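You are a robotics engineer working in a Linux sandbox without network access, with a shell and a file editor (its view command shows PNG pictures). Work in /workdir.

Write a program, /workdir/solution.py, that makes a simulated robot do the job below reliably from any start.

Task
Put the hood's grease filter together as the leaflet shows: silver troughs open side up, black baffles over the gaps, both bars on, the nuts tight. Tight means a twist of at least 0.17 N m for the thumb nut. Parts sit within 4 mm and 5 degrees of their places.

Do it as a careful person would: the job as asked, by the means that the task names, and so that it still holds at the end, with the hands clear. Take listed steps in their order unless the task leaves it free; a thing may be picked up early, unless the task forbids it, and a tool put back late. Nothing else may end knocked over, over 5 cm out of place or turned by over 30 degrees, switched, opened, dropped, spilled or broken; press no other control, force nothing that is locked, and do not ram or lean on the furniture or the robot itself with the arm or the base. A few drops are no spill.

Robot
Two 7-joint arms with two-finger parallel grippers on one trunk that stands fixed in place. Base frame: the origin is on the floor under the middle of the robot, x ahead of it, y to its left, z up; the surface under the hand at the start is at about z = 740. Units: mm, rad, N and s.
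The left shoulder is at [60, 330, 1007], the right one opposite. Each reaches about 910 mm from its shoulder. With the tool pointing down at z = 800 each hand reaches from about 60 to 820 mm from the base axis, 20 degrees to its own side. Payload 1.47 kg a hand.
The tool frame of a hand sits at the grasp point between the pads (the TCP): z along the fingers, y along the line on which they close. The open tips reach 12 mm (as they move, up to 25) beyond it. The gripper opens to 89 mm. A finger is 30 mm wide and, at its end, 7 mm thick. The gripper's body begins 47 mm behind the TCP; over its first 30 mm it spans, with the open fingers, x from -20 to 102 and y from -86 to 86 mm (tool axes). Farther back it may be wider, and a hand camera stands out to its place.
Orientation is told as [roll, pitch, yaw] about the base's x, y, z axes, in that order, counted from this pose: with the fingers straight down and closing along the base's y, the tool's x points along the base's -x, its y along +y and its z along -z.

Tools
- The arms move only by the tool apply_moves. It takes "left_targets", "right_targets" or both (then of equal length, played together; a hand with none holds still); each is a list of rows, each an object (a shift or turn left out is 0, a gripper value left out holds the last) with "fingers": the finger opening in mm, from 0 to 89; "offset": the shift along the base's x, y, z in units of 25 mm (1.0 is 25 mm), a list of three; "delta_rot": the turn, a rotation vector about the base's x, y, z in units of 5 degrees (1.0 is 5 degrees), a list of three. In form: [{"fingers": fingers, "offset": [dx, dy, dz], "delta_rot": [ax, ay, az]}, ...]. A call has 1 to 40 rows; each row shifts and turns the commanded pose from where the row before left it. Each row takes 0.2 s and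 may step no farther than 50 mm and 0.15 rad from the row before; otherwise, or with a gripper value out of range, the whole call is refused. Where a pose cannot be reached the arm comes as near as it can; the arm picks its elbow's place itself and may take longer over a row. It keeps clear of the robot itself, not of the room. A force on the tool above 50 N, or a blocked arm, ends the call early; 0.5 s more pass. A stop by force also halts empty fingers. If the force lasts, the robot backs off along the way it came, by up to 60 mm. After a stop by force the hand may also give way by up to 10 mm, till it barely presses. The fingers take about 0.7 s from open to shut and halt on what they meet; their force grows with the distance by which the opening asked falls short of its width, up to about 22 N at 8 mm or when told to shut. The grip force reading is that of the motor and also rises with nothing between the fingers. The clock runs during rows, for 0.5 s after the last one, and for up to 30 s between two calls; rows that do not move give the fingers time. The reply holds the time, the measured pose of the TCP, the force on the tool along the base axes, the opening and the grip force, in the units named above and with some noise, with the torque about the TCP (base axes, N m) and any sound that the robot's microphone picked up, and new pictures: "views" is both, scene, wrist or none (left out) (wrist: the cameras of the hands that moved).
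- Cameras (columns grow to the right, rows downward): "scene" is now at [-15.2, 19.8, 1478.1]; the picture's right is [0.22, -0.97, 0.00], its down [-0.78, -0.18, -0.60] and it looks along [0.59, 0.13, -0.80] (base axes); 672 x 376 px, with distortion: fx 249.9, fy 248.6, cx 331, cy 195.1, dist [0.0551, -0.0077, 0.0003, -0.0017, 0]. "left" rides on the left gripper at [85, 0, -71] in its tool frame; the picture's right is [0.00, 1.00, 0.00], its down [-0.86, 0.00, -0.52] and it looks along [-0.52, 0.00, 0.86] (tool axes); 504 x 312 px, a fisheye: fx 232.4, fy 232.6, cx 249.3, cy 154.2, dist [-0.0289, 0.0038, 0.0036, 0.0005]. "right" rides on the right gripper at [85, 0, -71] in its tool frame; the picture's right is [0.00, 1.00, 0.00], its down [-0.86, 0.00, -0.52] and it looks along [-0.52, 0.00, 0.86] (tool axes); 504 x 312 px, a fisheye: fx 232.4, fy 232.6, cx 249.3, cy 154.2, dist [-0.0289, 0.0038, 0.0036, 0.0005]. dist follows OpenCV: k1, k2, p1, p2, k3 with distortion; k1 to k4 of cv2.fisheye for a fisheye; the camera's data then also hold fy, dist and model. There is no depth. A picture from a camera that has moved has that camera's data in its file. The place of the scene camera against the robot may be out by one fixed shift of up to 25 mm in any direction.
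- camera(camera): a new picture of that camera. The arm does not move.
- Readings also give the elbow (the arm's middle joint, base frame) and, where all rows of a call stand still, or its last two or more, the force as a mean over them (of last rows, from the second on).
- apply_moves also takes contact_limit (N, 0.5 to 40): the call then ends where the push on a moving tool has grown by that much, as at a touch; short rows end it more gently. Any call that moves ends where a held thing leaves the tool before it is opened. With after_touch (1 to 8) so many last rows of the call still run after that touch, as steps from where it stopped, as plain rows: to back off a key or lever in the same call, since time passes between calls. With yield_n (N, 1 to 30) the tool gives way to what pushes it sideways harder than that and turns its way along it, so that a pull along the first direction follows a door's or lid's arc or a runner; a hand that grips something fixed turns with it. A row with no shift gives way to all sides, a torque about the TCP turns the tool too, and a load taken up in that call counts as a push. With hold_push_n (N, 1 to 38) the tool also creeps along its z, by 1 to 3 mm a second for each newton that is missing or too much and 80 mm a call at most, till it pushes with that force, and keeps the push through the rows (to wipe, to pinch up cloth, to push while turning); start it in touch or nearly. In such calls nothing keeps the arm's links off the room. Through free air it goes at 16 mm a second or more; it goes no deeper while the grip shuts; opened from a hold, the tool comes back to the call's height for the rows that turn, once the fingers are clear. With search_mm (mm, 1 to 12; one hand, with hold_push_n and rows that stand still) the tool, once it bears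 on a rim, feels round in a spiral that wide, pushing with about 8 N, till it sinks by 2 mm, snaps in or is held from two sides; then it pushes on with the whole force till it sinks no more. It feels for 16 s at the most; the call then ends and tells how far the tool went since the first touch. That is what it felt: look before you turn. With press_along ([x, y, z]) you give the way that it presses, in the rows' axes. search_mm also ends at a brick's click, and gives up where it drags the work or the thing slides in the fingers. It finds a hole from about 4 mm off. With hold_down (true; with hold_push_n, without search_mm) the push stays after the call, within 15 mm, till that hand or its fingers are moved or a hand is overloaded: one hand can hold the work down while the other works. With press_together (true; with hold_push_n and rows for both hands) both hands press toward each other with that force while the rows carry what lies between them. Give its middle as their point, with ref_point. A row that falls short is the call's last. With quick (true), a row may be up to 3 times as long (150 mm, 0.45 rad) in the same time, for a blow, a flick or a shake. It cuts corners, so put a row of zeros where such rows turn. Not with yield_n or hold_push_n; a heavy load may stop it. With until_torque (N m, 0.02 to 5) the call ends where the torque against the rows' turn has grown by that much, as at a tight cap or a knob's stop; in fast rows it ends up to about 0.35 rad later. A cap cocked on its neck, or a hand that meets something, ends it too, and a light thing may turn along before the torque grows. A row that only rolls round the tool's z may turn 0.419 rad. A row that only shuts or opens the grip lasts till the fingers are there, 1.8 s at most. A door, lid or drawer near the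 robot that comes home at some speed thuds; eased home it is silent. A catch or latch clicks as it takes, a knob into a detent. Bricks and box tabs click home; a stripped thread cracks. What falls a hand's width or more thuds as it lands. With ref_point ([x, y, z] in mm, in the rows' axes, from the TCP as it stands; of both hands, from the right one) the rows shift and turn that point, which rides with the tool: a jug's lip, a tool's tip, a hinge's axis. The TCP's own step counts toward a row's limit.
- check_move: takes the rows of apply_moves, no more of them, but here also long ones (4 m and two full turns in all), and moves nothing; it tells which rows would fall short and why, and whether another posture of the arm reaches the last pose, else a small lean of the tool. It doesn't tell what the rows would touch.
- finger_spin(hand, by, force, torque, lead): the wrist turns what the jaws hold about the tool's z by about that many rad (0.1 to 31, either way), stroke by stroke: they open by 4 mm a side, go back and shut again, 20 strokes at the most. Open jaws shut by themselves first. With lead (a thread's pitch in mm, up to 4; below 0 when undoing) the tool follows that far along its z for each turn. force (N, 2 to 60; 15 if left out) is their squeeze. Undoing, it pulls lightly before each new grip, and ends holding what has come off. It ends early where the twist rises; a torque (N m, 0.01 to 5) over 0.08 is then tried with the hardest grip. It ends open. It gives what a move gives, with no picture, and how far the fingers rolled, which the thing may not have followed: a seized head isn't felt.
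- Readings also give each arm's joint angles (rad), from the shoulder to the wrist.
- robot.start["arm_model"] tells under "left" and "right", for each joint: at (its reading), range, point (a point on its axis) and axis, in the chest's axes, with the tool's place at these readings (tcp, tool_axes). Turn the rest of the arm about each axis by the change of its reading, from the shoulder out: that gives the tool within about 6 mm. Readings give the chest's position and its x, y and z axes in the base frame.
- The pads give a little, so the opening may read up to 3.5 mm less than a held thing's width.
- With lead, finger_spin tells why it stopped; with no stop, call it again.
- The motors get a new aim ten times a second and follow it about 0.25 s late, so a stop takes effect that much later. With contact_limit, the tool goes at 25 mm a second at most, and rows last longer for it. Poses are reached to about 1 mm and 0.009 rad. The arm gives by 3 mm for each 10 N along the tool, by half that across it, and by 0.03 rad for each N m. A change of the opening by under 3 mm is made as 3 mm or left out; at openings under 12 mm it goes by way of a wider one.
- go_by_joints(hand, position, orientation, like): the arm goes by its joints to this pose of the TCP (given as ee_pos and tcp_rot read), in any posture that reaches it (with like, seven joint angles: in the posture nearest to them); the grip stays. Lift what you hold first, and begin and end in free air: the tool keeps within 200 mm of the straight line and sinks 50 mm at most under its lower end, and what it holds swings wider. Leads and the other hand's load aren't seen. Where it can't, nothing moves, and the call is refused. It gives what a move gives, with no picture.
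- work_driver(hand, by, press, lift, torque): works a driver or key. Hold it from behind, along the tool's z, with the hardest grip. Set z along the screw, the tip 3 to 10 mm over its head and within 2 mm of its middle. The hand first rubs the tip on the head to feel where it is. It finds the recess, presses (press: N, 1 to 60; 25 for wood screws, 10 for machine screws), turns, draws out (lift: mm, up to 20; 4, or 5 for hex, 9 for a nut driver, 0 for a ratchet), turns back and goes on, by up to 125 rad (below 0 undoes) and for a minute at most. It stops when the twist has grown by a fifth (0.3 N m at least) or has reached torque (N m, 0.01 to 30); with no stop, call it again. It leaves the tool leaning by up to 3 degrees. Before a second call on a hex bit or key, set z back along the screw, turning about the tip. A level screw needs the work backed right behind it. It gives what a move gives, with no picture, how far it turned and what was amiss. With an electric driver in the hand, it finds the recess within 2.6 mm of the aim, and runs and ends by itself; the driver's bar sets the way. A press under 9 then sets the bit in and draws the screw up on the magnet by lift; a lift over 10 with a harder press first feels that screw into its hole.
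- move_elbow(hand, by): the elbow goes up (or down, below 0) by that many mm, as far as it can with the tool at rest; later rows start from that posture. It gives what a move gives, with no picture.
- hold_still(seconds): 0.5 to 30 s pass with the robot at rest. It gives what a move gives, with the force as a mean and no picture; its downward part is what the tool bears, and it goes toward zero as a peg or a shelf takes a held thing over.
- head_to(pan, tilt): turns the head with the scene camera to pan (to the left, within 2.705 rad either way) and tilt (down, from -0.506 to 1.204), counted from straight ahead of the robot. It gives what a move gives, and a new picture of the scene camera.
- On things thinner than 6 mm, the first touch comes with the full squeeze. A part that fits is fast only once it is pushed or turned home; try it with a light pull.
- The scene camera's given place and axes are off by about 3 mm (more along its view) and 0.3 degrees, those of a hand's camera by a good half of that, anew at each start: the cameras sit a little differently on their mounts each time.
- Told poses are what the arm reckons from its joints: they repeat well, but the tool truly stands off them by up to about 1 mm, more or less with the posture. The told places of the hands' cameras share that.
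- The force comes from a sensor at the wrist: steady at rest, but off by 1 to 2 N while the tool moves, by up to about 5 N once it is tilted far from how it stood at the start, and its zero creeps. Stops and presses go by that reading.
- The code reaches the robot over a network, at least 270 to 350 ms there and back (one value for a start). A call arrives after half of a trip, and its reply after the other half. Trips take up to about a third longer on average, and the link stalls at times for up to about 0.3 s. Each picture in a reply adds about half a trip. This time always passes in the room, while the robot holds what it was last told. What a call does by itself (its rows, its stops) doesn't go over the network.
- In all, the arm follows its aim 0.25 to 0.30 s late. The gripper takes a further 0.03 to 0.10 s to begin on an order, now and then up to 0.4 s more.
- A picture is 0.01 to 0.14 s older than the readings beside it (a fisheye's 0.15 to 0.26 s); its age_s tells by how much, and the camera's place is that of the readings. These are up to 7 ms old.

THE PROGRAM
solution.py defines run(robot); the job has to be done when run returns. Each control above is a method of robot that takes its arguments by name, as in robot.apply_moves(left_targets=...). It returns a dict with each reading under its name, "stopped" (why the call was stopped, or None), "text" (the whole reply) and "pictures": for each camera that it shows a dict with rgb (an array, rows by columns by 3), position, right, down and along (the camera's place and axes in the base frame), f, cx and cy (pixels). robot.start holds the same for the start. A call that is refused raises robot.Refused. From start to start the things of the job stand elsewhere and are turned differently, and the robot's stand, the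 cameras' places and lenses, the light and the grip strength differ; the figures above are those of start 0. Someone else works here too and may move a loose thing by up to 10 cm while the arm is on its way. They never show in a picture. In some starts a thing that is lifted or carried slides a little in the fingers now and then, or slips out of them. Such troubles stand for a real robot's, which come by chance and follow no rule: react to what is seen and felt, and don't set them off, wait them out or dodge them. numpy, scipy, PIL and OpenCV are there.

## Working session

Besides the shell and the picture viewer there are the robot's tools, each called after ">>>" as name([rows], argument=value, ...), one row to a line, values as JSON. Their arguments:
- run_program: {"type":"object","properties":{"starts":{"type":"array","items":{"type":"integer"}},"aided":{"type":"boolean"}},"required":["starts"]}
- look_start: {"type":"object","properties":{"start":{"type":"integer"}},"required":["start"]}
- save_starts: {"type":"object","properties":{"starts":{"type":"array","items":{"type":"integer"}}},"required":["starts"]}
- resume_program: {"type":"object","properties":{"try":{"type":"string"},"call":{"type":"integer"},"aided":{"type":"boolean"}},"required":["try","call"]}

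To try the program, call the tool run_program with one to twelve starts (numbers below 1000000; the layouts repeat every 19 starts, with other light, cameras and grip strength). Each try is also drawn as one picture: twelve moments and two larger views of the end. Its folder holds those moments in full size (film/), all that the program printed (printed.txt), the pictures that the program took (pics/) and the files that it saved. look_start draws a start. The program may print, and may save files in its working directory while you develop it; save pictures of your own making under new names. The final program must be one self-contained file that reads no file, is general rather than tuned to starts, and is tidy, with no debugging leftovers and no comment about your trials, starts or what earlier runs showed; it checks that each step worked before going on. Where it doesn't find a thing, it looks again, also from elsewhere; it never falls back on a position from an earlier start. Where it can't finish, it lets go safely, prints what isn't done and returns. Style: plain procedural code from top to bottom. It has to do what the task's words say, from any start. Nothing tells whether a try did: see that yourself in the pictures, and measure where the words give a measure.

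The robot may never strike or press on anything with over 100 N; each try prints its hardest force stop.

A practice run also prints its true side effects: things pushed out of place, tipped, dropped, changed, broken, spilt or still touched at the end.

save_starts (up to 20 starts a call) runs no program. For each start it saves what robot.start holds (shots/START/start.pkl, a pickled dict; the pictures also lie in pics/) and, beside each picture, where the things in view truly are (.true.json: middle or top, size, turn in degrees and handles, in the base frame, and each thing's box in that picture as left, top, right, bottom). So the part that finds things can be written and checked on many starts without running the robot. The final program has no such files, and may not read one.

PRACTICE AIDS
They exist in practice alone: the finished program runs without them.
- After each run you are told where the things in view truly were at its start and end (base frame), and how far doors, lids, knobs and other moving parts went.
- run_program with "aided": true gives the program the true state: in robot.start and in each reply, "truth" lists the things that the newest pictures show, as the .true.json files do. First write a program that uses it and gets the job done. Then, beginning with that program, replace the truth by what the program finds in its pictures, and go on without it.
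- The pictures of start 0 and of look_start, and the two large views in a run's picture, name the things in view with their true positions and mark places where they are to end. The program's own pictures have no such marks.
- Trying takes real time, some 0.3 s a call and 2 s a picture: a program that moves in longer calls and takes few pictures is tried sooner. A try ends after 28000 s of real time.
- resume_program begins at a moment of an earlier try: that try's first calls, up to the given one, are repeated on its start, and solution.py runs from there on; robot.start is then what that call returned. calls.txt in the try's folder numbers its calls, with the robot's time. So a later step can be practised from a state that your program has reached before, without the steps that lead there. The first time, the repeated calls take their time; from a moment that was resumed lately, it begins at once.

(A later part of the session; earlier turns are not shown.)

```bash
cd /workdir && cat src/60_arm.py src/70_know.py
```

```text
# ---------------------------------------------------------------- moving the arms

def tool_pose(job, hand):
    pose = shift(*job.reading[hand + "_ee_pos"])
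    pose[:3, :3] = Rotation.from_euler("xyz", job.reading[hand + "_tcp_rot"]).as_matrix()
    return pose @ FINGERS_DOWN


def opening(job, hand):
    return job.reading[hand + "_gripper_width"]


def upright(x, y, z, yaw):
    """The tool's pose with its fingers straight down."""
    return shift(x, y, z) @ turn(z=yaw) @ FINGERS_DOWN


def lean_and_yaw(hand, tool):
    """A tool's orientation as a lean after a yaw, the yaw counted within the range of the wrist."""
    axis = np.cross(UP, -tool[:3, 2])
    lean = unit(axis) * np.degrees(np.arctan2(np.linalg.norm(axis), -tool[2, 2]))
    yaw = yaw_of(turn(*-lean) @ tool @ FINGERS_DOWN)
    return lean, SIDE[hand] * ((SIDE[hand] * yaw + 25) % 360 - 25)


def wrist_strain(hand, tool):
    """By how many degrees the yaw lies outside the middle of the wrist's range."""
    return max(0.0, abs(SIDE[hand] * lean_and_yaw(hand, tool)[1] - 135) - 90)


def facing(hand, pose):
    """A long part's pose, taken from the end that suits the wrist."""
    return min(pose, pose @ turn(z=180), key=lambda way: wrist_strain(hand, way @ FINGERS_DOWN))


def shoulder(hand):
    return shift(60, 330 * SIDE[hand], 1007)


def stretch(hand, tool):
    """The distance from the shoulder to the wrist that this pose needs; the arm gives 649 mm."""
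    to_shoulder = shoulder(hand)[:3, 3] - carry(tool, (0, 0, -247))
    along = to_shoulder @ tool[:3, 2]
    return float(np.hypot(along, np.linalg.norm(to_shoulder - along * tool[:3, 2]) - 76))


def leaned(job, hand, tool, pivot):
    """The pose leaned back about the pivot as little as needed to be in reach and clear of the leaflet."""
    axis = np.cross(unit((pivot - shoulder(hand)[:3, 3]) * (1, 1, 0)), UP)
    for angle in np.arange(0, 56, 1.5):
        pose = shift(*pivot) @ turn(*axis * angle) @ shift(*-pivot) @ tool
        if stretch(hand, pose) <= FULL_REACH and clearance(carry(pose, BODY), [job.leaflet]) > 12:
            return pose, angle
    return None, None


def aloft(tool):
    """The pose raised until all of the gripper is above everything that lies on the table."""
    return shift(z=max(0.0, TABLE + 63 - carry(tool, gripper_points(60))[:, 2].min())) @ tool


def row(start, end):
    return {"offset": ((end[:3, 3] - start[:3, 3]) / 25).tolist(), "delta_rot": (turn_of(end @ inverse(start)) / 5).tolist()}


def rows_through(hand, poses, step, degrees=7.5):
    """Rows that lead the tool through the poses in straight lines."""
    rows = []
    for start, end in zip(poses, poses[1:]):
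        (lean0, yaw0), (lean1, yaw1) = lean_and_yaw(hand, start), lean_and_yaw(hand, end)
        way = end[:3, 3] - start[:3, 3]
        count = int(max(np.linalg.norm(way) / step, (abs(yaw1 - yaw0) + np.linalg.norm(lean1 - lean0)) / degrees)) + 1
        between = [shift(*start[:3, 3] + s * way) @ turn(*lean0 + s * (lean1 - lean0))
                   @ turn(z=yaw0 + s * (yaw1 - yaw0)) @ FINGERS_DOWN for s in np.linspace(0, 1, count + 1)]
        rows += [row(a, b) for a, b in zip(between, between[1:])]
    return rows


def in_reach(job, hand, tool):
    rows = rows_through(hand, [aloft(tool_pose(job, hand)), aloft(tool), tool], 100, 20)
    return "every row is in reach" in job.robot.check_move(**{hand + "_targets": rows})


def play(job, hand, rows):
    """Run the rows through free air."""
    for first in range(0, len(rows), 40):
        job.reading = job.robot.apply_moves(**{hand + "_targets": rows[first:first + 40]})
        if job.reading["stopped"]:
            raise Setback(f"the {hand} arm was stopped: {job.reading['stopped']}")


def feel(job, hand, way, limit, step=4.0):
    """Shift the tool slowly until it meets a push of so many newtons; tell whether it met one."""
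    count = min(40, int(np.linalg.norm(way) / step) + 1)
    rows = [{"offset": (np.array(way) / count / 25).tolist()}] * count
    job.reading = job.robot.apply_moves(**{hand + "_targets": rows}, contact_limit=limit)
    return bool(job.reading["stopped"])


def lift(job, hand, height):
    count = int(height / 15) + 1
    play(job, hand, [{"offset": [0, 0, height / count / 25]}] * count)


def rise(job, hand):
    height = (aloft(tool_pose(job, hand)) - tool_pose(job, hand))[2, 3]
    if height > 2:
        lift(job, hand, height)


def set_fingers(job, hand, width):
    play(job, hand, [{"fingers": float(min(width, 89))}, {}])


def travel(job, hand, tool, fingers=None):
    """Go up and across to above the pose. One hand works at a time while the other waits at its side."""
    if job.hand not in (None, hand):
        park(job, job.hand)
    job.hand = hand
    rise(job, hand)
    rows = rows_through(hand, [tool_pose(job, hand), aloft(tool)], 30)
    if fingers is not None:
        rows[0]["fingers"] = float(fingers)
        rows += [{}] * (3 - len(rows))
    play(job, hand, rows)


def park(job, hand):
    """Bring the arm to its side of the table, in a posture from which the wrist can turn both ways."""
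    if hand == job.hand:
        travel(job, hand, upright(400, 400 * SIDE[hand], 1000, 90 * SIDE[hand]))
    job.reading = job.robot.go_by_joints(hand=hand, position=[400, 400 * SIDE[hand], 1000],
                                         orientation=[0, 0, SIDE[hand] * np.pi / 2], like=[-0.2, -0.3, 0, 2.2, 0, 1.1, -1.8])
    job.hand = None


def unwind(job, hand):
    """Roll the wrist back to the middle of its range."""
    angle = SIDE[hand] * np.degrees(-1.0 - job.reading[hand + "_joint angles"][6])
    count = int(abs(angle) / 8) + 1
    play(job, hand, [{"delta_rot": [0, 0, angle / count / 5]}] * count)


def look(job, hand):
    reply = job.robot.camera(camera=hand)
    job.seen_truth = reply.get("truth", [])  #DBG
    return make_view(reply["pictures"][hand], opening(job, hand), job.mount_error[hand], job.white[hand])


def look_from(job, hand, tools, target, fingers=None):
    """Views of the target from as near to these poses as the arm can come."""
    views = []
    for tool in tools:
        tool = leaned(job, hand, tool, target[:3, 3])[0]
        if tool is not None:
            travel(job, hand, tool, None if views else fingers)
            views.append(look(job, hand))
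    if not views:
        raise Setback("there is no place to look from")
    return views


def aim(job, hand, hold, goal):
    """Bring what rides at hold on the tool to the goal, taking out ever smaller shares of the arm's scatter."""
    for share in (1, 0.7, 0.4):
        rows = rows_through(hand, [tool_pose(job, hand), goal @ inverse(hold)], 15)
        play(job, hand, [{key: [share * value for value in values] for key, values in step.items()} for step in rows])
        error = inverse(goal) @ tool_pose(job, hand) @ hold
        if np.hypot(*error[:2, 3]) < 0.4 and np.linalg.norm(turn_of(error)) < 0.4:
            break
    dbg('   aim', share, show(error))  #DBG


def stir(job, hand):
    """Rub the held part in a small spiral on the edge that it has caught on, so that it slips in."""
    count = np.arange(37)
    path = 2 * np.minimum(count / 30, (36 - count) / 4).clip(0, 1) * np.exp(2j * np.pi * count / 9)
    rows = [{"offset": [step.real / 25, step.imag / 25, 0]} for step in np.diff(path)]
    job.reading = job.robot.apply_moves(**{hand + "_targets": rows}, hold_push_n=3)


# ---------------------------------------------------------------- knowing where things are

def seated(job):
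    return [thing(kind, job.frame.pose @ PLACES[kind][number]) for kind, number in job.filled]


def everything(job, but=None):
    return [other for other in (job.frame, *seated(job), *job.loose) if other is not but]


def empty_places(job, kind):
    return [number for number in range(len(PLACES[kind])) if (kind, number) not in job.filled]


def forget(job, part):
    job.loose = [other for other in job.loose if other is not part]


def same_thing(a, b):
    """Whether two findings rest on the same marks in the pictures."""
    if (a.kind == "nut") != (b.kind == "nut"):
        return False
    if a.kind == "nut":
        return apart(a.pose, b.pose) < 20
    return abs(a.pose[:3, 0] @ b.pose[:3, 0]) > 0.985 and overlap(a, b, -8)


def sunk(job, part):
    """Whether a finding lies within the frame's walls or a part that is fitted, where nothing loose can be."""
    return (part.kind != "nut" and clearance(spine(part.kind, part.pose, 22), [job.frame]) == 0
            or any(same_thing(part, other) and part.pose[2, 3] < other.pose[2, 3] + 8 for other in seated(job)))


def doubts_about(job, part):
    return sum(apart(part.pose, pose) < 20 for pose in job.doubts)


def pick_out(job, found):
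    """The most credible findings, as many of each kind as are not yet in the frame."""
    def credit(part):
        crossed = part.kind != "nut" and any(overlap(part, other, -2) for other in everything(job) if other.kind != "nut")
        return part.score - 0.25 * crossed - 0.5 * sunk(job, part) - 0.1 * doubts_about(job, part)

    job.loose = []
    while True:
        found = [part for part in found if part.score > 0.35 and not any(same_thing(part, other) for other in job.loose)
                 and sum(other.kind == part.kind for other in job.loose) < len(empty_places(job, part.kind))]
        if not found:
            return
        job.loose.append(max(found, key=credit))


def survey(job, attempt):
    """Look over the whole table with both hands, from other points at each attempt."""
    ahead, aside = ((0, 0), (25, 45), (-30, -45))[attempt % 3]
    views = []
    for hand in sorted(SIDE, key=lambda hand: hand != job.hand):
        own = []
        for x, y in ((520, 480), (680, 390), (520, 260), (680, 130), (520, 0)):
            travel(job, hand, upright(x + ahead, (y + aside) * SIDE[hand], 950, 90 * SIDE[hand]), None if own else 89)
            own.append(look(job, hand))
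        cast = white_of(own)
        job.white[hand] = job.white[hand] + cast
        for view in own:
            view.log -= cast
        views += own
    take_stock(job, views)


def on_table(job, point):
    """Whether a point lies over the stretch of table in front of the leaflet."""
    x, y = point[:2] - job.leaflet.pose[:2, 3]
    return x > -560 and abs(y) < 600 and clearance(point[None], [job.leaflet]) > 5


def take_stock(job, views):
    grid = grid_of((150, 1000), (-680, 760))
    maps = [overhead(views, grid, TABLE + height) for height in (5, 14, 23, 32, 41)]
    job.leaflet = max(filter(None, (job.leaflet, find_leaflet(views))), key=lambda leaflet: leaflet.score)
    job.boards = find_boards(maps[0])
    job.bare = SimpleNamespace(grid=grid, mask=bare_spots(overhead(views, grid, TABLE), 28))
    frames = []
    for merit, pose in sweep(maps[2:3], "frame", 23, 6):
        if job.frame and pose[:3, 0] @ job.frame.pose[:3, 0] < 0:
            pose = pose @ turn(z=180)
        if on_table(job, pose[:3, 3]):
            pose, score = fit("frame", pose, nearest(views, pose, 4), (3, 3, 0, 0, 0, 1))
            frames.append(thing("frame", pose, score + merit))
    if not frames:
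        raise Setback("the frame is not in sight")
    job.frame = max(frames, key=lambda frame: frame.score)
    pick_out(job, [part for part in long_parts(views, maps) + brass_spots(maps[1:]) if on_table(job, part.pose[:3, 3])])
    dbg_stock(job, frames)  #DBG


def calibrate_cameras(job):
    for hand in sorted(SIDE, key=lambda hand: hand != job.hand):
        if hand not in job.calibrated:
            x, y = job.frame.pose[:2, 3]
            views = look_from(job, hand, [upright(min(x, 620), y, TABLE + 110, SIDE[hand] * yaw) for yaw in (60, 150, 240)],
                              job.frame.pose)
            mount_error, pose = calibrate(views, job.frame.pose)
            scores = [fit("frame", pose, [view], (0.3, 0.3, 0, 0, 0, 0.1))[1] for view in views]
            dbg('cal', hand, show(mount_error), show(pose), np.round(scores, 2))  #DBG
            if len(views) < 3 or min(scores) < 0.5:
                raise Setback("the frame is not where it was seen")
            job.mount_error[hand], job.frame.pose = mount_error, pose
            job.calibrated.add(hand)


def refit_frame(job, views, spread, in_front=()):
    others = everything(job, but=job.frame) + list(in_front)
    pose, score = fit("frame", job.frame.pose, views, (spread, spread, 0.4, 0.04, 0.04, spread / 3), others)
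    dbg('   frame', show(pose), '%.2f' % score, err(job, 'frame', pose))  #DBG
    if score < 0.5:
        raise Setback("the frame is not where it was seen")
    job.frame.pose = level(pose)
    return pose


def locate(kind, pose, views, freedom, others, span):
    """Fit a long part, also at points up to span along its length, where its sides look just the same."""
    first = fit(kind, pose, views, freedom, others)
    freedom = np.minimum(np.r_[5, freedom[1:]], (5, 1, 1, 1, 0.5, 0.5))
    slid = best_fit(kind, [first[0] @ shift(way) for way in range(-span, span + 1, 12)], views, freedom, others)
    return slid if slid[1] > first[1] + 0.03 else first


def settle(job, part, views):
    """Where a part lies nearly flat on the table or a board, take that for its exact height and tilt."""
    part.flat = False
    tilt, pitch = tilt_of(part.pose), np.degrees(abs(part.pose[2, 0]))
    nearly_flat = tilt < 12 if part.kind == "nut" else tilt < 8 and pitch < 2
    for floor in (TABLE, TABLE + BOARD):
        if nearly_flat and abs(part.pose[2, 3] - floor) < 3.5:
            start = level(shift(*carry(part.pose, (0, 0, 10))) @ turn(z=yaw_of(part.pose)), floor)
            part.pose = fit(part.kind, start, views, (1.5, 1, 0, 0, 0, 0.5), everything(job, but=part))[0]
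            part.flat = True


def examine(job, hand, part):
    """Look closely at a loose part and at its neighbours."""
    others = everything(job, but=part)
    if part.kind == "nut":
        middle = carry(part.pose, (0, 0, NUT_MIDDLE))
        views = look_from(job, hand, [upright(*middle + 83 * UP, SIDE[hand] * yaw) @ shift(-15) for yaw in (250, 150, 50)],
                          shift(*middle), 89)
        middle, part.score = nut_middle(views, nut_middle(views, middle)[0])
        part.pose = fit_nut(views, middle)
    else:
        above = facing(hand, level(part.pose, part.pose[2, 3])) @ FINGERS_DOWN
        views = look_from(job, hand, [above @ shift(*offset) for offset in ((-60, -30, -100), (0, 0, -125), (30, 35, -75))],
                          part.pose, 89)
        starts = [part.pose @ shift(z=8) @ turn(*tilt) @ shift(z=-8) for tilt in ((0, 0), (18, 0), (-18, 0), (0, 5), (0, -5))]
        pose = best_fit(part.kind, starts, views, (6, 3, 3, 6, 1.5, 1.5), others)[0]
        part.pose, part.score = locate(part.kind, pose, views, (3, 1, 1, 3, 0.7, 0.7), others, 96)
        if part.kind != "bar":
            part.score *= identify(views, part.pose, (1, 1, 1, 1, 0.5, 0.5), others).kind == part.kind
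    dbg('examine', hand, part.kind, show(part.pose), '%.2f' % part.score, err(job, part.kind, part.pose))  #DBG
    if part.score < 0.57 - 0.04 * doubts_about(job, part) or sunk(job, part):
        job.doubts.append(part.pose)
        raise Setback(f"the {part.kind} is not where it was seen")
    settle(job, part, views)
    for other in job.loose:
        if other is not part and overlap(part, other, 45):
            if other.kind == "nut":
                middle, score = nut_middle(views, carry(other.pose, (0, 0, NUT_MIDDLE)))
                pose = shift(*middle - NUT_MIDDLE * UP)
            else:
                pose, score = fit(other.kind, other.pose, views, (5, 2, 2, 3, 0.7, 1), everything(job, but=other))
            if score > 0.6:
                other.pose = pose


def look_at_frame(job, spread):
    hand = min(SIDE, key=lambda hand: apart(shoulder(hand), job.frame.pose) - 60 * (hand == job.hand))
    above = facing(hand, job.frame.pose) @ FINGERS_DOWN
    views = look_from(job, hand, [above @ shift(x, y, -120) for x, y in ((30, 45), (-70, -45))], job.frame.pose, 89)
    refit_frame(job, views, spread)
    return views


def check_seat(job, kind, number, views):
    """Make sure that a part sits in its place."""
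    place = job.frame.pose @ PLACES[kind][number]
    others = [other for other in everything(job) if other.kind != kind or apart(other.pose, place) > 1]
    pose, score = fit(kind, place, views, (1, 1, 2, 2, 2, 0) if kind == "nut" else (1.5, 1.5, 1.5, 1, 0.5, 0.7), others)
    error = inverse(place) @ pose
    dbg('   seat', kind, number, show(error), '%.2f' % score)  #DBG
    if score < 0.5 or np.linalg.norm(error[:3, 3]) > 3.8 or tilt_of(error) > 4.5:
        job.filled.remove((kind, number))
        raise Setback(f"a {kind} does not sit in its place")
```

```bash
cd /workdir && cat src/30_pictures.py src/40_fit.py src/50_search.py; cat dbg.py aid.py sv.py rep.py; ls runs | tail -20
```

```text
# ---------------------------------------------------------------- pictures of the hand cameras

MOUNT = shift(85, 0, -71) @ turn(y=-31.1) @ turn(z=90)


def pixels(view, points):
    """Fisheye projection of points in the camera's frame."""
    x, y, z = np.moveaxis(points, -1, 0)
    radius = np.hypot(x, y) + 1e-9
    angle = np.arctan2(radius, z)
    k, a2 = view.dist, np.minimum(angle, 1.4) ** 2
    scale = angle * (1 + a2 * (k[0] + a2 * (k[1] + a2 * (k[2] + a2 * k[3])))) / radius
    return np.stack([x * scale, y * scale], -1) * view.focal + view.centre


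def project(view, points):
    return pixels(view, carry(inverse(view.camera), points))


def sample(image, places, mode=cv2.INTER_LINEAR):
    places = places.astype(np.float32)
    return cv2.remap(image, places[..., 0], places[..., 1], mode, borderMode=cv2.BORDER_REPLICATE)


def in_sight(view, places):
    return sample(view.open, places[None], cv2.INTER_NEAREST)[0] > 0


def make_view(picture, opening, mount_error, white=0.0):
    """A picture with its camera's pose, its tool's pose and the mask of what the gripper leaves open."""
    told = np.eye(4)
    told[:3] = np.stack([picture[key] for key in ("right", "down", "along", "position")], 1)
    told[:3, :3] = Rotation.from_matrix(told[:3, :3]).as_matrix()
    rgb = np.asarray(picture["rgb"])
    view = SimpleNamespace(told=told, camera=told @ mount_error, tool=told @ inverse(MOUNT), dist=picture["dist"],
                           focal=np.array([picture["f"], picture["fy"]]), centre=np.array([picture["cx"], picture["cy"]]),
                           log=cv2.GaussianBlur(np.log(rgb.astype(np.float32) + 20), (0, 0), 0.6) - white)
    view.rgb = rgb  #DBG
    height, width = rgb.shape[:2]
    rows, columns = np.mgrid[:height, :width]
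    shut = (np.hypot(columns - width / 2, rows - height / 2) > width / 2 - 4) | (rows > height - 20)
    shut = shut.astype(np.uint8)
    shut[[0, -1]] = shut[:, [0, -1]] = 1
    for hull in finger_hulls(opening):
        outline = pixels(view, carry(inverse(MOUNT @ mount_error), hull))
        cv2.fillConvexPoly(shut, cv2.convexHull(np.round(outline).astype(np.int32)), 1)
    view.open = 1 - cv2.dilate(shut, np.ones((7, 7), np.uint8))
    return view


def white_of(views):
    """The camera's colour cast, from the bright and least coloured parts of its pictures."""
    shades = np.vstack([view.log[view.open > 0][::20] for view in views])
    shades = shades[shades[:, 0] > np.median(shades[:, 0])]
    shades = shades - shades[:, 1:2]
    return np.median(shades[shades[:, 0] <= np.median(shades[:, 0])], 0)


def wood_of(log):
    return log[..., 0] - log[..., 1]


def brass_of(log):
    return log[..., 1] - log[..., 2] - 1.6 * wood_of(log)


# ---------------------------------------------------------------- fitting a shape to the edges in pictures

def visible_edges(view, kind, pose, others):
    """The part's edge points that this view shows, and where in the picture."""
    edges = edges_from(kind, (inverse(pose) @ view.camera)[:3, 3])
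    points = carry(pose, edges[:, :3])
    places = project(view, points)
    keep = in_sight(view, places)
    for other in others:
        if keep.any() and apart(other.pose, pose) < 300:
            local = inverse(other.pose)
            keep[keep] = ~blocked(carry(local, points[keep]), (local @ view.camera)[:3, 3], other.boxes)
    return edges[keep], places[keep]


def edge_profiles(view, kind, pose, others, reach):
    """Across each visible edge point: the picture's edges nearby, and how the point moves with the pose."""
    edges, places = visible_edges(view, kind, pose, others)
    if len(edges) < 4:
        return None
    points = edges[:, :3]
    to_camera = inverse(view.camera) @ pose
    slopes = np.stack([pixels(view, carry(to_camera, points + step)) - places for step in 0.1 * np.eye(3)], -1) / 0.1
    along = unit(np.einsum("nij,nj->ni", slopes, edges[:, 3:]))
    across = along[:, ::-1] * (1, -1)
    pull = np.einsum("ni,nij->nj", across, slopes)
    steps = np.arange(-reach - 1, reach + 1.1, 0.5)
    strip = sum(sample(view.log, places[:, None] + steps[:, None] * across[:, None] + k * along[:, None],
                       cv2.INTER_CUBIC) for k in (-3, -1.5, 0, 1.5, 3)) / 5
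    contrast = np.sqrt(((strip[:, 2:] - strip[:, :-2]) ** 2).mean(2))
    before, middle, after = contrast[:, :-2], contrast[:, 1:-1], contrast[:, 2:]
    peak = (middle > before) & (middle >= after)
    offset = steps[2:-2] + peak * 0.25 * (before - after) / np.minimum(before - 2 * middle + after, -1e-9)
    return SimpleNamespace(offset=offset, strength=peak * middle ** 2 / (middle ** 2 + 0.02 ** 2),
                           motion=np.hstack([pull, np.radians(np.cross(points, pull))]))


def all_profiles(views, kind, pose, others, reach):
    found = [p for p in (edge_profiles(view, kind, pose, others, reach) for view in views) if p]
    return SimpleNamespace(**{key: np.vstack([vars(p)[key] for p in found]) for key in vars(found[0])}) if found else None


def attraction(profiles, moved, blur):
    """For each edge point: how far off the picture's edge lies, its weight, and how well they agree."""
    miss = profiles.offset - moved[:, None]
    match = profiles.strength * np.exp(-miss ** 2 / (2 * blur ** 2))
    total = match.sum(1)
    return (match * miss).sum(1) / (total + 1e-9), total / (total + 0.15), match.max(1)


def best_jump(profiles, freedom, reach):
    """The change of pose, among many tried, that lays the most edge points on edges."""
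    blur = np.exp(-np.arange(-8, 9) ** 2 / (2 * 2.6 ** 2)).astype(np.float32)
    table = cv2.filter2D(profiles.strength.astype(np.float32), -1, blur[None], borderType=cv2.BORDER_CONSTANT)
    table = np.pad(np.minimum(table, 1), ((0, 0), (1, 1)), constant_values=0.15)
    random = np.random.default_rng(0)
    rows = np.arange(0, len(table), 1 + len(table) // 500)
    best = np.zeros((1, 6))
    for spread in (1.0, 0.5, 0.25, 0.12):
        tries = np.vstack([best, np.repeat(best, 800 // len(best), 0) + random.normal(size=(800, 6)) * freedom * spread])
        columns = np.clip(np.round(2 * (tries @ profiles.motion[rows].T + reach) + 1), 0, table.shape[1] - 1)
        merit = table[rows, columns.astype(int)].mean(1) - 0.003 * ((tries / freedom) ** 2).sum(1)
        best = tries[np.argsort(-merit)[:8]]
    return best[0]


def fit(kind, pose, views, freedom, others=(), reach=10):
    """The pose near the given one that matches the pictures best, with the share of edges that agree.

    freedom gives the expected error along and about the part's own axes (mm, degrees)."""
    freedom = np.maximum(np.array(freedom, float), 1e-4)
    profiles = all_profiles(views, kind, pose, others, reach)
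    if profiles is None:
        return pose, 0.0
    change = best_jump(profiles, freedom, reach)
    for blurs in ((1.6, 1.6, 1.2, 1.2), (1.0, 1.0, 0.8, 0.8)):
        profiles = all_profiles(views, kind, pose @ nudge(change), others, 4)
        if profiles is None:
            return pose, 0.0
        step = np.zeros(6)
        for blur in blurs:
            miss, weight, _ = attraction(profiles, profiles.motion @ step, blur)
            weighted = profiles.motion.T * weight * min(1.0, 60 / len(weight))
            step += np.linalg.solve(weighted @ profiles.motion + np.diag(freedom ** -2),
                                    weighted @ miss - (change + step) / freedom ** 2)
        change = change + step
    return pose @ nudge(change), float(attraction(profiles, profiles.motion @ step, 1.0)[2].mean())


def best_fit(kind, starts, views, freedom, others=(), reach=10):
    return max((fit(kind, start, views, freedom, others, reach) for start in starts), key=lambda result: result[1])


def calibrate(views, frame):
    """How the camera sits on its mount, from views of the frame with the wrist turned differently."""
    freedom = np.array([5, 5, 0.1, 0.05, 0.05, 2] + [2.5, 2.5, 3] + [0.17] * 3)
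    seen = [fit("frame", frame, [view], (4, 4, 3, 0, 0, 0.7), reach=14)[0] for view in views]
    matrix = np.vstack([np.hstack([frame[:3, :2], -view.told[:3, :3]]) for view in views])
    first = np.linalg.lstsq(matrix, np.hstack([(pose - frame)[:3, 3] for pose in seen]), rcond=None)[0]
    change = np.r_[first[:2], 0, 0, 0, np.median([yaw_of(inverse(frame) @ pose) for pose in seen]), first[2:], 0, 0, 0]
    for blur in (2, 1.5, 1.2, 1, 1, 0.8):
        pose = frame @ nudge(change[:6])
        matrix, pull = np.diag(freedom ** -2), -change / freedom ** 2
        for view in views:
            view.camera = view.told @ nudge(change[6:])
            profiles = edge_profiles(view, "frame", pose, (), 5)
            local = inverse(pose) @ view.camera
            as_frame = [local @ nudge(-0.01 * step) @ inverse(local) for step in np.eye(6)]
            as_frame = np.array([np.r_[m[:3, 3], turn_of(m)] / 0.01 for m in as_frame])
            motion = np.hstack([profiles.motion, profiles.motion @ as_frame.T])
            miss, weight, _ = attraction(profiles, np.zeros(len(motion)), blur)
            matrix += 0.2 * (motion.T * weight) @ motion
            pull += 0.2 * (motion.T * weight) @ miss
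        change += np.linalg.solve(matrix, pull)
    return nudge(change[6:]), frame @ nudge(change[:6])

# ---------------------------------------------------------------- searching pictures for the parts

CELL = 2.0


def grid_of(x_range, y_range):
    return np.dstack(np.meshgrid(np.arange(*x_range, CELL), np.arange(*y_range, CELL), indexing="ij"))


def overhead(views, grid, z):
    """The views laid onto a level plane: colour, and edges as complex numbers of twice their direction."""
    points = np.dstack([grid, np.full(grid.shape[:2], z)])
    edges, colour, total = 0, 0, 1e-6
    for view in views:
        places, distance = project(view, points), np.linalg.norm(points - view.camera[:3, 3], axis=2)
        weight = sample(view.open, places, cv2.INTER_NEAREST) * (250 * (view.camera[2, 3] - z) / distance ** 2) ** 2
        image = sample(view.log, places)
        along = cv2.Sobel(image, -1, 1, 0, scale=0.25) - 1j * cv2.Sobel(image, -1, 0, 1, scale=0.25)
        edges = edges + weight * (along ** 2).mean(2) / ((abs(along) ** 2).mean(2) + 0.04 ** 2)
        colour, total = colour + weight[..., None] * image, total + weight
    return SimpleNamespace(grid=grid, z=z, edges=edges / (total + 0.03), seen=total > 0.03, log=colour / total[..., None])


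def peaks(merit, spacing, least, count):
    """The cells of the best local maxima."""
    merit = merit.astype(np.float32)
    cells = np.argwhere((merit >= cv2.dilate(merit, np.ones((spacing, spacing), np.uint8))) & (merit > least))
    return sorted(map(tuple, cells), key=lambda cell: -merit[cell])[:count]


def sweep(maps, kind, height, count):
    """The poses at which the part's edges of this height lie best on the edges of the maps."""
    edges = SHAPES[kind].edges
    edges = edges[(np.abs(edges[:, 2] - height) < 1.5) & (edges[:, 5] == 0)]
    rows, columns = maps[0].edges.shape
    size = [fft.next_fast_len(n + 90) for n in (rows, columns)]
    spectra = [fft.fft2(cv2.GaussianBlur(m.edges.real, (0, 0), 0.7) + 1j * cv2.GaussianBlur(m.edges.imag, (0, 0), 0.7),
                        size).astype(np.complex64) for m in maps]
    best, choice = np.zeros((rows, columns)), np.zeros((rows, columns, 2))
    for yaw in np.arange(0, 180, 2.0):
        spin = np.exp(1j * np.radians(yaw))
        points = (edges[:, 0] + 1j * edges[:, 1]) * spin / CELL
        stencil = np.zeros(size, np.complex64)
        np.add.at(stencil, (np.round(points.real).astype(int), np.round(points.imag).astype(int)),
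                  ((edges[:, 3] + 1j * edges[:, 4]) * spin) ** 2 / len(edges))
        stencil = fft.fft2(stencil).conj()
        for plane, spectrum in zip(maps, spectra):
            merit = fft.ifft2(spectrum * stencil).real[:rows, :columns]
            choice[merit > best] = yaw, plane.z - height
            best = np.maximum(best, merit)
    return [(best[cell], shift(*maps[0].grid[cell], choice[cell][1]) @ turn(z=choice[cell][0]))
            for cell in peaks(best, 9, 0.15, count)]


def nearest(views, pose, count):
    return sorted(views, key=lambda view: apart(view.camera, pose))[:count]


def colours(views, pose, points):
    """The logarithms of red, green and blue at those points of a part that the views show."""
    found = []
    for view in views:
        places = project(view, carry(pose, points))
        found.append(sample(view.log, places[None])[0][in_sight(view, places)])
    return np.vstack(found)


def finish(views, kind, pose):
    """How far a long part's surface looks like wood, and how bright it is against its surroundings."""
    length, width, height = SHAPES[kind].size / 2
    top = {"trough": 7, "baffle": 14, "bar": 5}[kind]
    start = 40 if kind == "bar" else 0
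    inside = colours(views, pose, np.vstack([line((a * start, 5 * b, top), (a * (length - 18), 5 * b, top))[:, :3]
                                             for a, b in SIGNS]))
    around = colours(views, pose, np.vstack([line((0, b * (width + 15), 0), (a * length, b * (width + 15), 0))[:, :3]
                                             for a, b in SIGNS]))
    if min(len(inside), len(around)) < 10:
        return 1.0, 0.0
    return np.median(wood_of(inside)), np.median(inside[:, 0]) - np.percentile(around[:, 0], 70)


def footprint(part, margin=0.0):
    """The outline of a part from above."""
    length, width, height = SHAPES[part.kind].size
    corners = carry(part.pose, [(a * (length / 2 + margin), b * (width / 2 + margin), z)
                                for a, b in SIGNS for z in (0, height)])
    return cv2.convexHull(corners[:, :2].astype(np.float32))


def overlap(a, b, margin=0.0):
    return cv2.intersectConvexConvex(footprint(a, margin), footprint(b))[0] > 0


def identify(views, pose, freedom, others=()):
    """The trough or baffle near this pose: the black one shows its back and the silver one its inside."""
    fits = {kind: fit(kind, pose, views, freedom, others) for kind in ("trough", "baffle")}
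    form = max(fits, key=lambda kind: fits[kind][1])
    wood, brightness = finish(views, form, fits[form][0])
    kind = "trough" if brightness + 2 * (fits["trough"][1] - fits["baffle"][1]) > -0.7 else "baffle"
    return thing(kind, fits[kind][0], fits[kind][1] * (wood < 0.1))


def long_parts(views, maps):
    """Everything in the maps that may be a trough, a baffle or a bar."""
    found = []
    for merit, pose in sweep(maps[1:], "baffle", 14, 60):
        part = identify(nearest(views, pose, 4), pose, (5, 2, 4, 6, 1.5, 1))
        part.score += merit - 0.6
        found.append(part)
    for merit, pose in sweep(maps[:-1], "bar", 5, 12):
        near = nearest(views, pose, 4)
        pose, score = fit("bar", pose, near, (5, 2, 4, 2, 1, 1))
        found.append(thing("bar", pose, (score + merit - 0.6) * (finish(near, "bar", pose)[0] < 0.1)))
    return found


def brass_spots(maps):
    """Everything in the maps that may be a nut."""
    brass = np.array([cv2.blur(brass_of(m.log) * m.seen, (7, 7)) for m in maps])
    return [thing("nut", shift(*maps[0].grid[cell], maps[brass[(..., *cell)].argmax()].z - NUT_MIDDLE),
                  min(3 * brass.max(0)[cell], 0.9)) for cell in peaks(brass.max(0), 11, 0.1, 25)]


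def nut_middle(views, guess):
    """The point near the guess at which all views show a disc of brass, and how full that disc is."""
    points = np.stack(np.meshgrid(*[np.arange(-15.0, 16)] * 3), -1).reshape(31, -1, 3) + guess
    total = 0
    for view in views:
        radius = view.focal[0] * 11.5 / np.linalg.norm(view.camera[:3, 3] - guess)
        half = int(radius) + 1
        disc = (np.hypot(*np.mgrid[-half:half + 1, -half:half + 1]) < radius).astype(np.float32)
        brass = np.clip(brass_of(view.log) / 0.15, 0, 1) * view.open
        total = total + sample(cv2.filter2D(brass, -1, disc / disc.sum()), project(view, points))
    weight = np.maximum(total - 0.93 * total.max(), 1e-9)
    return (points * weight[..., None]).sum((0, 1)) / weight.sum(), total.max() / len(views)


def fit_nut(views, middle):
    """The pose of a nut that may stand, lean or lie in any direction."""
    starts = [shift(*middle) @ turn(z=360 * k / count) @ turn(y=tilt) @ shift(z=-NUT_MIDDLE)
              for tilt, count in ((0, 1), (25, 6), (48, 10), (90, 14), (140, 6), (180, 1)) for k in range(count)]
    pose = best_fit("nut", starts, views, (1, 1, 1, 12, 12, 0), reach=7)[0]
    return fit("nut", pose, views, (1, 1, 1, 4, 4, 0), reach=5)[0]


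def find_leaflet(views):
    """The leaflet leans back behind the work; it stands where the views agree on its print."""
    across = np.arange(-450, 550, 3.0)
    sheet = np.concatenate(np.meshgrid(0.0, across, np.arange(0, 240, 3.0)), 1).transpose(0, 2, 1)
    best = (0.0, shift(1100, 0, TABLE))
    for x in range(700, 1000, 5):
        prints, masks = [], []
        for view in views:
            places = project(view, carry(shift(x, 0, TABLE) @ turn(y=30), sheet))
            grey = sample(view.log, places).mean(2)
            masks.append(cv2.erode(sample(view.open, places, cv2.INTER_NEAREST), np.ones((7, 7))))
            prints.append((cv2.GaussianBlur(grey, (0, 0), 1) - cv2.GaussianBlur(grey, (0, 0), 4)) * masks[-1])
        power = np.square(prints).sum(0)
        shared, whole = (np.convolve(a.sum(1), np.ones(140), "same")
                         for a in (np.sum(prints, 0) ** 2 - power, power * (np.sum(masks, 0) - 1.0)))
        top = shared >= shared.max() - 0.01 * abs(shared.max())
        agreement = shared.max() / (whole[top].mean() + 1e-9)
        if agreement > best[0]:
            best = agreement, shift(x, across[top].mean(), TABLE)
    return thing("leaflet", best[1] @ turn(y=30), best[0], [((-3, -225, -20), (300, 225, 330))])


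def find_boards(ground):
    """The wooden boards on which the parts lie."""
    wood = ((wood_of(ground.log) > 0.15) & (brass_of(ground.log) < 0.08) & ground.seen).astype(np.uint8)
    for operation, size in ((cv2.MORPH_OPEN, 3), (cv2.MORPH_CLOSE, 25), (cv2.MORPH_OPEN, 61)):
        wood = cv2.morphologyEx(wood, operation, cv2.getStructuringElement(cv2.MORPH_ELLIPSE, (size, size)))
    boards = []
    for outline in cv2.findContours(wood, cv2.RETR_EXTERNAL, cv2.CHAIN_APPROX_NONE)[0]:
        middle, (length, width), yaw = cv2.minAreaRect(ground.grid[outline[:, 0, 1], outline[:, 0, 0]].astype(np.float32))
        boards.append(thing("board", shift(*middle, TABLE) @ turn(z=yaw),
                            boxes=[((-length / 2, -width / 2, 0), (length / 2, width / 2, BOARD))]))
    return boards


def bare_spots(ground, margin):
    """The points of the map around which the table top is plain."""
    plain = ground.seen & (np.abs(wood_of(ground.log)) < 0.12) & (cv2.blur(np.abs(ground.edges), (3, 3)) < 0.28)
    return cv2.distanceTransform(np.pad(plain, 1).astype(np.uint8), cv2.DIST_L2, 5)[1:-1, 1:-1] * CELL > margin


LOG=open('log.txt','w',buffering=1) if not globals().get('OFFLINE') else None
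JOB=[]
def dbg(*a):
    s=' '.join(str(x) for x in a)
    if LOG: LOG.write('%4d %5.0f %s\n'%(JOB[0].robot.n,JOB[0].reading['time'],s))
    else: print(s)
def err(job,kind,pose):
    T=[t for t in getattr(job,'seen_truth',[]) if KIND.get(t['name'])==kind]
    if not T: return ''
    c=carry(pose,(0,0,{'frame':19,'trough':8,'baffle':7,'bar':11,'nut':7.5}[kind]))
    t=min(T,key=lambda t:np.linalg.norm(c-t['centre']))
    return 'err%s t%d'%((c-t['centre']).round(1),t['tilt'])
def dbg_stock(job,frames):
    dbg('stock frame',show(job.frame.pose),'%.2f'%job.frame.score,['%.2f'%f.score for f in frames[:3]],'leaflet',job.leaflet.pose[:2,3].round(),'%.2f'%job.leaflet.score,len(job.boards))
    for k in PLACES: dbg('   ',k,' '.join('(%d,%d,%d|%.2f)'%(*p.pose[:3,3],p.score) for p in job.loose if p.kind==k))
class Counted:
    def __init__(s,r): s.r=r; s.n=0; s.start=r.start; s.Refused=r.Refused
    def __getattr__(s,k):
        def f(**kw):
            s.n+=1; return getattr(s.r,k)(**kw)
        return f
def dbg_start(job):
    JOB.append(job); job.robot=Counted(job.robot)
def dbg_setback(job,attempt):
    import sys
    dbg('SETBACK',sys.exc_info()[1],'|',info(job,job.hand or 'left'))
    dbg('   truth',[(KIND[t['name']],t['centre'],t['yaw'],t['tilt']) for t in getattr(job,'seen_truth',[]) if t['name'] in KIND and job.hand and np.hypot(*(np.array(t['centre'])-job.reading[job.hand+'_ee_pos'])[:2])<90])
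    if attempt>=MAXSET: raise SystemExit
MAXSET=8
import pickle
KIND={'filter frame':'frame','silver trough':'trough','black baffle':'baffle','clamp bar':'bar','thumb nut':'nut'}
def truth_parts(T):
    out=[]
    for t in T:
        if t['name'] not in KIND: continue
        k=KIND[t['name']]; c=t['centre']
        out.append(SimpleNamespace(kind=k,tilt=t['tilt'],pose=shift(c[0],c[1],c[2]-t['size'][2]/2)@turn(z=t['yaw']+(90 if k in('trough','baffle') else 0))))
    return out
def newjob(robot):
    return SimpleNamespace(robot=robot,reading=robot.start,mount_error={'left':np.eye(4),'right':np.eye(4)})
def show(p): return '(%.1f %.1f %.1f | %.2f %.2f %.2f)'%(*p[:3,3],*Rotation.from_matrix(p[:3,:3]).as_euler('xyz',degrees=True))
def info(job,h):
    r=job.reading; return '%s F%s T%s w%.1f %s'%(r[h+'_ee_pos'],r[h+'_wrist_force'],r[h+'_ft_torque'],r[h+'_gripper_width'],' | '.join(l for l in r['text'].split('\n') if not l.startswith(('left','right','time','chest','head'))))
# replay of surveys from logged runs
exec(open('/workdir/ds.py').read()); OFFLINE=1; exec(open('/workdir/dbg.py').read())
def surveys(run):
    L=open('/workdir/runs/%s/log.txt'%run).read().split('\n'); pm=picmap(run); calls=sorted(pm); out=[]; filled=[]; frame=None; cal={}
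    for l in L:
        w=l.split()
        if len(w)<4: continue
        if w[2]=='cal': cal[w[3]]=P6(l[l.index('('):l.index(')')])
        if w[2]=='seat' and (w[3],int(w[4])) not in filled: filled.append((w[3],int(w[4])))
        if w[2]=='stock':
            out.append(SimpleNamespace(run=run,n=int(w[0]),files=[pm[k] for k in calls if k<=int(w[0])][-10:],filled=list(filled),frame=P6(l[l.index('('):l.index(')')]),cal=dict(cal)))
    return out
class R:
    def check_move(s,**k): return {'every row is in reach':1}
def load_survey(s):
    V=[make_view(loadpic(f),89,s.cal.get(f.split('_')[-1],np.eye(4))) for f in s.files]
    for own in (V[:5],V[5:]):
        c=white_of(own)
        for v in own: v.log-=c
    job=SimpleNamespace(robot=R(),hand=None,held=None,frame=thing('frame',s.frame),leaflet=None,loose=[],filled=list(s.filled),doubts=[],home=None)
    return job,V
import sys,glob,re
# short report of runs with a given prefix
for d in sorted(glob.glob('/workdir/runs/%s_*'%sys.argv[1]),key=lambda d:int(d.split('start')[1])):
    try: L=open(d+'/log.txt').read().split('\n')
    except Exception: print(d,'no log'); continue
    P=open(d+'/printed.txt').read().strip().split('\n')
    n=lambda k:sum(k in l for l in L)
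    print(d.split('/')[-1],L[-2][:10],'exam',n(' examine '),'down',n(' down ('),'laid',n(' laid '),'stir',n(' stir '),'seat',n(' seat '),'taps',n(' tap '),'|',P[-1][:100])
    for i,l in enumerate(L):
        if 'SETBACK' in l: print('    ',l.split('|')[0][:130])
023_start13
023_start14
023_start17
023_start2
023_start3
023_start4
023_start5
023_start8
024_start0
024_start10
024_start12
024_start14
024_start15
024_start16
024_start17
024_start18
024_start3
024_start6
024_start7
024_start9
```

```bash
cd /workdir && python3 rep.py 024; cat tapstat.py; grep -E " tap | spin |SETBACK" runs/024_start3/log.txt | cut -c1-220
```

```text
024_start0  730  1966 exam 22 down 5 laid 12 stir 7 seat 30 taps 14 | The filter is assembled and its nuts are tight.
       95   164 SETBACK the left arm was stopped: stopped in row 4 (left hand): the held thing left the tool; the commanded pose is now
      515  1110 SETBACK the nut does not get tight 
024_start3  839  2000 exam 33 down 3 laid 12 stir 6 seat 26 taps 7 | Setback: no nut can be gripped where it lies
      222   412 SETBACK a trough does not sit in its place 
      509   943 SETBACK the nut does not get tight 
      617  1474 SETBACK no nut can be gripped where it lies 
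      654  1558 SETBACK no nut can be gripped where it lies 
      691  1646 SETBACK no nut can be gripped where it lies 
      728  1733 SETBACK no nut can be gripped where it lies 
      765  1820 SETBACK no nut can be gripped where it lies 
      802  1909 SETBACK no nut can be gripped where it lies 
      839  2000 SETBACK no nut can be gripped where it lies 
024_start6  543  1535 exam 18 down 2 laid 11 stir 3 seat 30 taps 9 | The filter is assembled and its nuts are tight.
      199   328 SETBACK the fingers did not get hold of the baffle 
024_start7 1115  2433 exam 21 down 5 laid 12 stir 8 seat 35 taps 97 | The filter is assembled and its nuts are tight.
      187   325 SETBACK a trough does not sit in its place 
      663  1248 SETBACK the nut does not find its stud 
      947  1834 SETBACK the nut does not find its stud 
024_start9  584  1678 exam 18 down 3 laid 11 stir 1 seat 30 taps 19 | The filter is assembled and its nuts are tight.
024_start10  521  1544 exam 17 down 2 laid 11 stir 2 seat 30 taps 9 | The filter is assembled and its nuts are tight.
024_start12  569  1610 exam 18 down 1 laid 11 stir 10 seat 30 taps 8 | The filter is assembled and its nuts are tight.
       98   176 SETBACK the fingers met something on their way to the trough 
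      265   477 SETBACK the fingers did not get hold of the baffle 
024_start14  883  2187 exam 27 down 4 laid 12 stir 7 seat 25 taps 22 | Setback: no nut can be gripped where it lies
      264   430 SETBACK the right arm was stopped: stopped in row 4 (right hand): the held thing left the tool; the commanded pose is n
      348   574 SETBACK the bar is no longer where it was 
      614  1280 SETBACK the nut does not get tight 
      728  1851 SETBACK no nut can be gripped where it lies 
      759  1919 SETBACK no nut can be gripped where it lies 
      790  1986 SETBACK no nut can be gripped where it lies 
      821  2053 SETBACK no nut can be gripped where it lies 
      852  2119 SETBACK no nut can be gripped where it lies 
      883  2187 SETBACK no nut can be gripped where it lies 
024_start15  634  1715 exam 18 down 2 laid 11 stir 5 seat 30 taps 22 | The filter is assembled and its nuts are tight.
      105   187 SETBACK the trough is not where it was seen 
024_start16  547  1542 exam 17 down 1 laid 11 stir 6 seat 30 taps 10 | The filter is assembled and its nuts are tight.
      120   204 SETBACK the fingers did not get hold of the trough 
024_start17  720  1897 exam 23 down 6 laid 12 stir 10 seat 30 taps 10 | The filter is assembled and its nuts are tight.
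      134   226 SETBACK the left arm was stopped: stopped in row 4 (left hand): the held thing left the tool; the commanded pose is now
      364   607 SETBACK the right arm was stopped: stopped in row 4 (right hand): the held thing left the tool; the commanded pose is n
024_start18  523  1599 exam 17 down 2 laid 11 stir 7 seat 30 taps 12 | The filter is assembled and its nuts are tight.
import glob,re,sys,numpy as np
R=[]
for f in sorted(glob.glob('/workdir/runs/%s_*/log.txt'%sys.argv[1])):
    L=open(f).read().split('\n'); taps=[]
    for l in L:
        w=l.split()
        if len(w)<3: continue
        if w[2]=='examine': hand=w[3]; taps=[]
        if w[2]=='hold': hold=[float(x) for x in re.findall(r'-?\d+\.?\d*',l[l.index('('):])]
        if w[2]=='tap': taps.append([float(x) for x in re.findall(r'-?\d+\.?\d*',l[l.index('['):])][:3])
        if w[2]=='spin' and taps:
            R.append((hand=='left',hold[0],hold[1],hold[2],*taps[-1][:2],len(taps),taps[0][2]-taps[-1][2])); taps=[]
R=np.array(R); np.set_printoptions(linewidth=200,suppress=True)
for h in (0,1):
    r=R[R[:,0]==h]; print('left' if h else 'right',len(r),'mean',r.mean(0).round(2),'sd',r.std(0).round(2),'max taps',r[:,6].max(),'drop',r[:,7].min().round(1),r[:,7].max().round(1))
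print(np.corrcoef(R[:,1],R[:,4])[0,1])
 222   412 SETBACK a trough does not sit in its place | [623.7, 156.0, 859.8] F[0.6, -0.5, 0.0] T[0.09, 0.08, -0.01] w88.8 
 492   895    tap [3. 0.] 777.9 True [0.2, 0.6, 0.3]
 497   902    tap [0. 0.] 777.6 True [0.3, -0.4, -0.1]
 502   908    tap [-0.8  0. ] 775.0 True [1.8, -0.7, -5.0]
 503   929    spin [684.0, -27.6, 804.8] F[0.2, 0.5, 0.0] T[-0.08, 0.03, 0.02] w0.0 fingers rolled: 4.014 | strokes: 2 | stopped: the grip shut on nothing
 504   932    spin [684.0, -27.6, 804.8] F[0.2, 0.4, -0.1] T[-0.07, 0.04, 0.02] w0.0 fingers rolled: 0.0 | strokes: 0 | stopped: the jaws are shut, and hold nothing
 505   934    spin [684.0, -27.6, 804.8] F[0.3, 0.4, 0.0] T[-0.07, 0.06, 0.02] w0.0 fingers rolled: 0.0 | strokes: 0 | stopped: the jaws are shut, and hold nothing
 506   937    spin [684.0, -27.6, 804.8] F[0.3, 0.3, -0.1] T[-0.05, 0.05, 0.02] w0.0 fingers rolled: 0.0 | strokes: 0 | stopped: the jaws are shut, and hold nothing
 507   939    spin [684.0, -27.6, 804.8] F[0.2, 0.5, -0.1] T[-0.09, 0.03, 0.03] w0.0 fingers rolled: 0.0 | strokes: 0 | stopped: the jaws are shut, and hold nothing
 509   943 SETBACK the nut does not get tight | [684.3, -28.1, 824.4] F[0.0, 1.0, 0.1] T[-0.13, 0.0, 0.02] w0.0 
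 555  1038    tap [3. 0.] 778.3 True [0.1, 0.0, 0.2]
 559  1044    tap [0. 0.] 775.1 True [0.3, 0.4, -0.1]
 560  1107    spin [685.4, -31.0, 801.6] F[0.0, 0.1, -0.3] T[-0.03, 0.01, 0.03] w37.6 fingers rolled: 19.722 | strokes: 7
 561  1167    spin [685.2, -30.6, 799.8] F[0.2, 0.1, -0.1] T[-0.04, 0.04, 0.03] w37.6 fingers rolled: 15.708 | strokes: 6
 562  1210    spin [684.9, -30.2, 798.9] F[0.4, 0.6, -0.3] T[-0.1, 0.06, 0.03] w37.0 fingers rolled: 3.368 | strokes: 6 | stopped: the twist at the wrist rose to the torque asked for
 591  1273    tap [3. 0.] 778.0 True [0.7, 0.5, -0.2]
 596  1279    tap [0. 0.] 775.0 True [0.4, 0.2, 0.0]
 597  1343    spin [516.3, -49.9, 801.9] F[0.8, 0.6, 0.1] T[-0.1, 0.12, 0.03] w37.6 fingers rolled: 20.071 | strokes: 7
 598  1403    spin [516.4, -50.5, 799.2] F[0.4, 0.5, -0.2] T[-0.09, 0.08, 0.03] w37.6 fingers rolled: 15.708 | strokes: 6
 599  1427    spin [515.9, -50.6, 798.6] F[0.4, 0.5, -0.4] T[-0.09, 0.07, 0.03] w37.0 fingers rolled: 2.339 | strokes: 3 | stopped: the twist at the wrist rose to the torque asked for
 617  1474 SETBACK no nut can be gripped where it lies | [863.1, -245.4, 838.9] F[1.0, 0.5, -1.1] T[-0.08, 0.06, 0.01] w88.8 
 654  1558 SETBACK no nut can be gripped where it lies | [864.9, -241.5, 838.2] F[0.5, 0.3, -0.1] T[-0.07, 0.06, 0.01] w88.8 
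 691  1646 SETBACK no nut can be gripped where it lies | [862.7, -240.8, 838.6] F[0.5, 0.4, -0.3] T[-0.03, 0.03, 0.02] w88.8 
 728  1733 SETBACK no nut can be gripped where it lies | [863.5, -243.8, 838.4] F[0.0, -0.2, -0.7] T[0.03, -0.04, 0.05] w88.8 
 765  1820 SETBACK no nut can be gripped where it lies | [863.6, -242.3, 838.9] F[0.4, -0.1, -0.6] T[0.01, 0.01, 0.05] w88.8 
 802  1909 SETBACK no nut can be gripped where it lies | [863.2, -243.1, 839.6] F[0.2, -0.4, -0.6] T[0.03, -0.02, 0.05] w88.8 
 839  2000 SETBACK no nut can be gripped where it lies | [862.7, -243.9, 838.7] F[0.7, -0.2, -0.8] T[0.02, 0.03, 0.05] w88.8 
```

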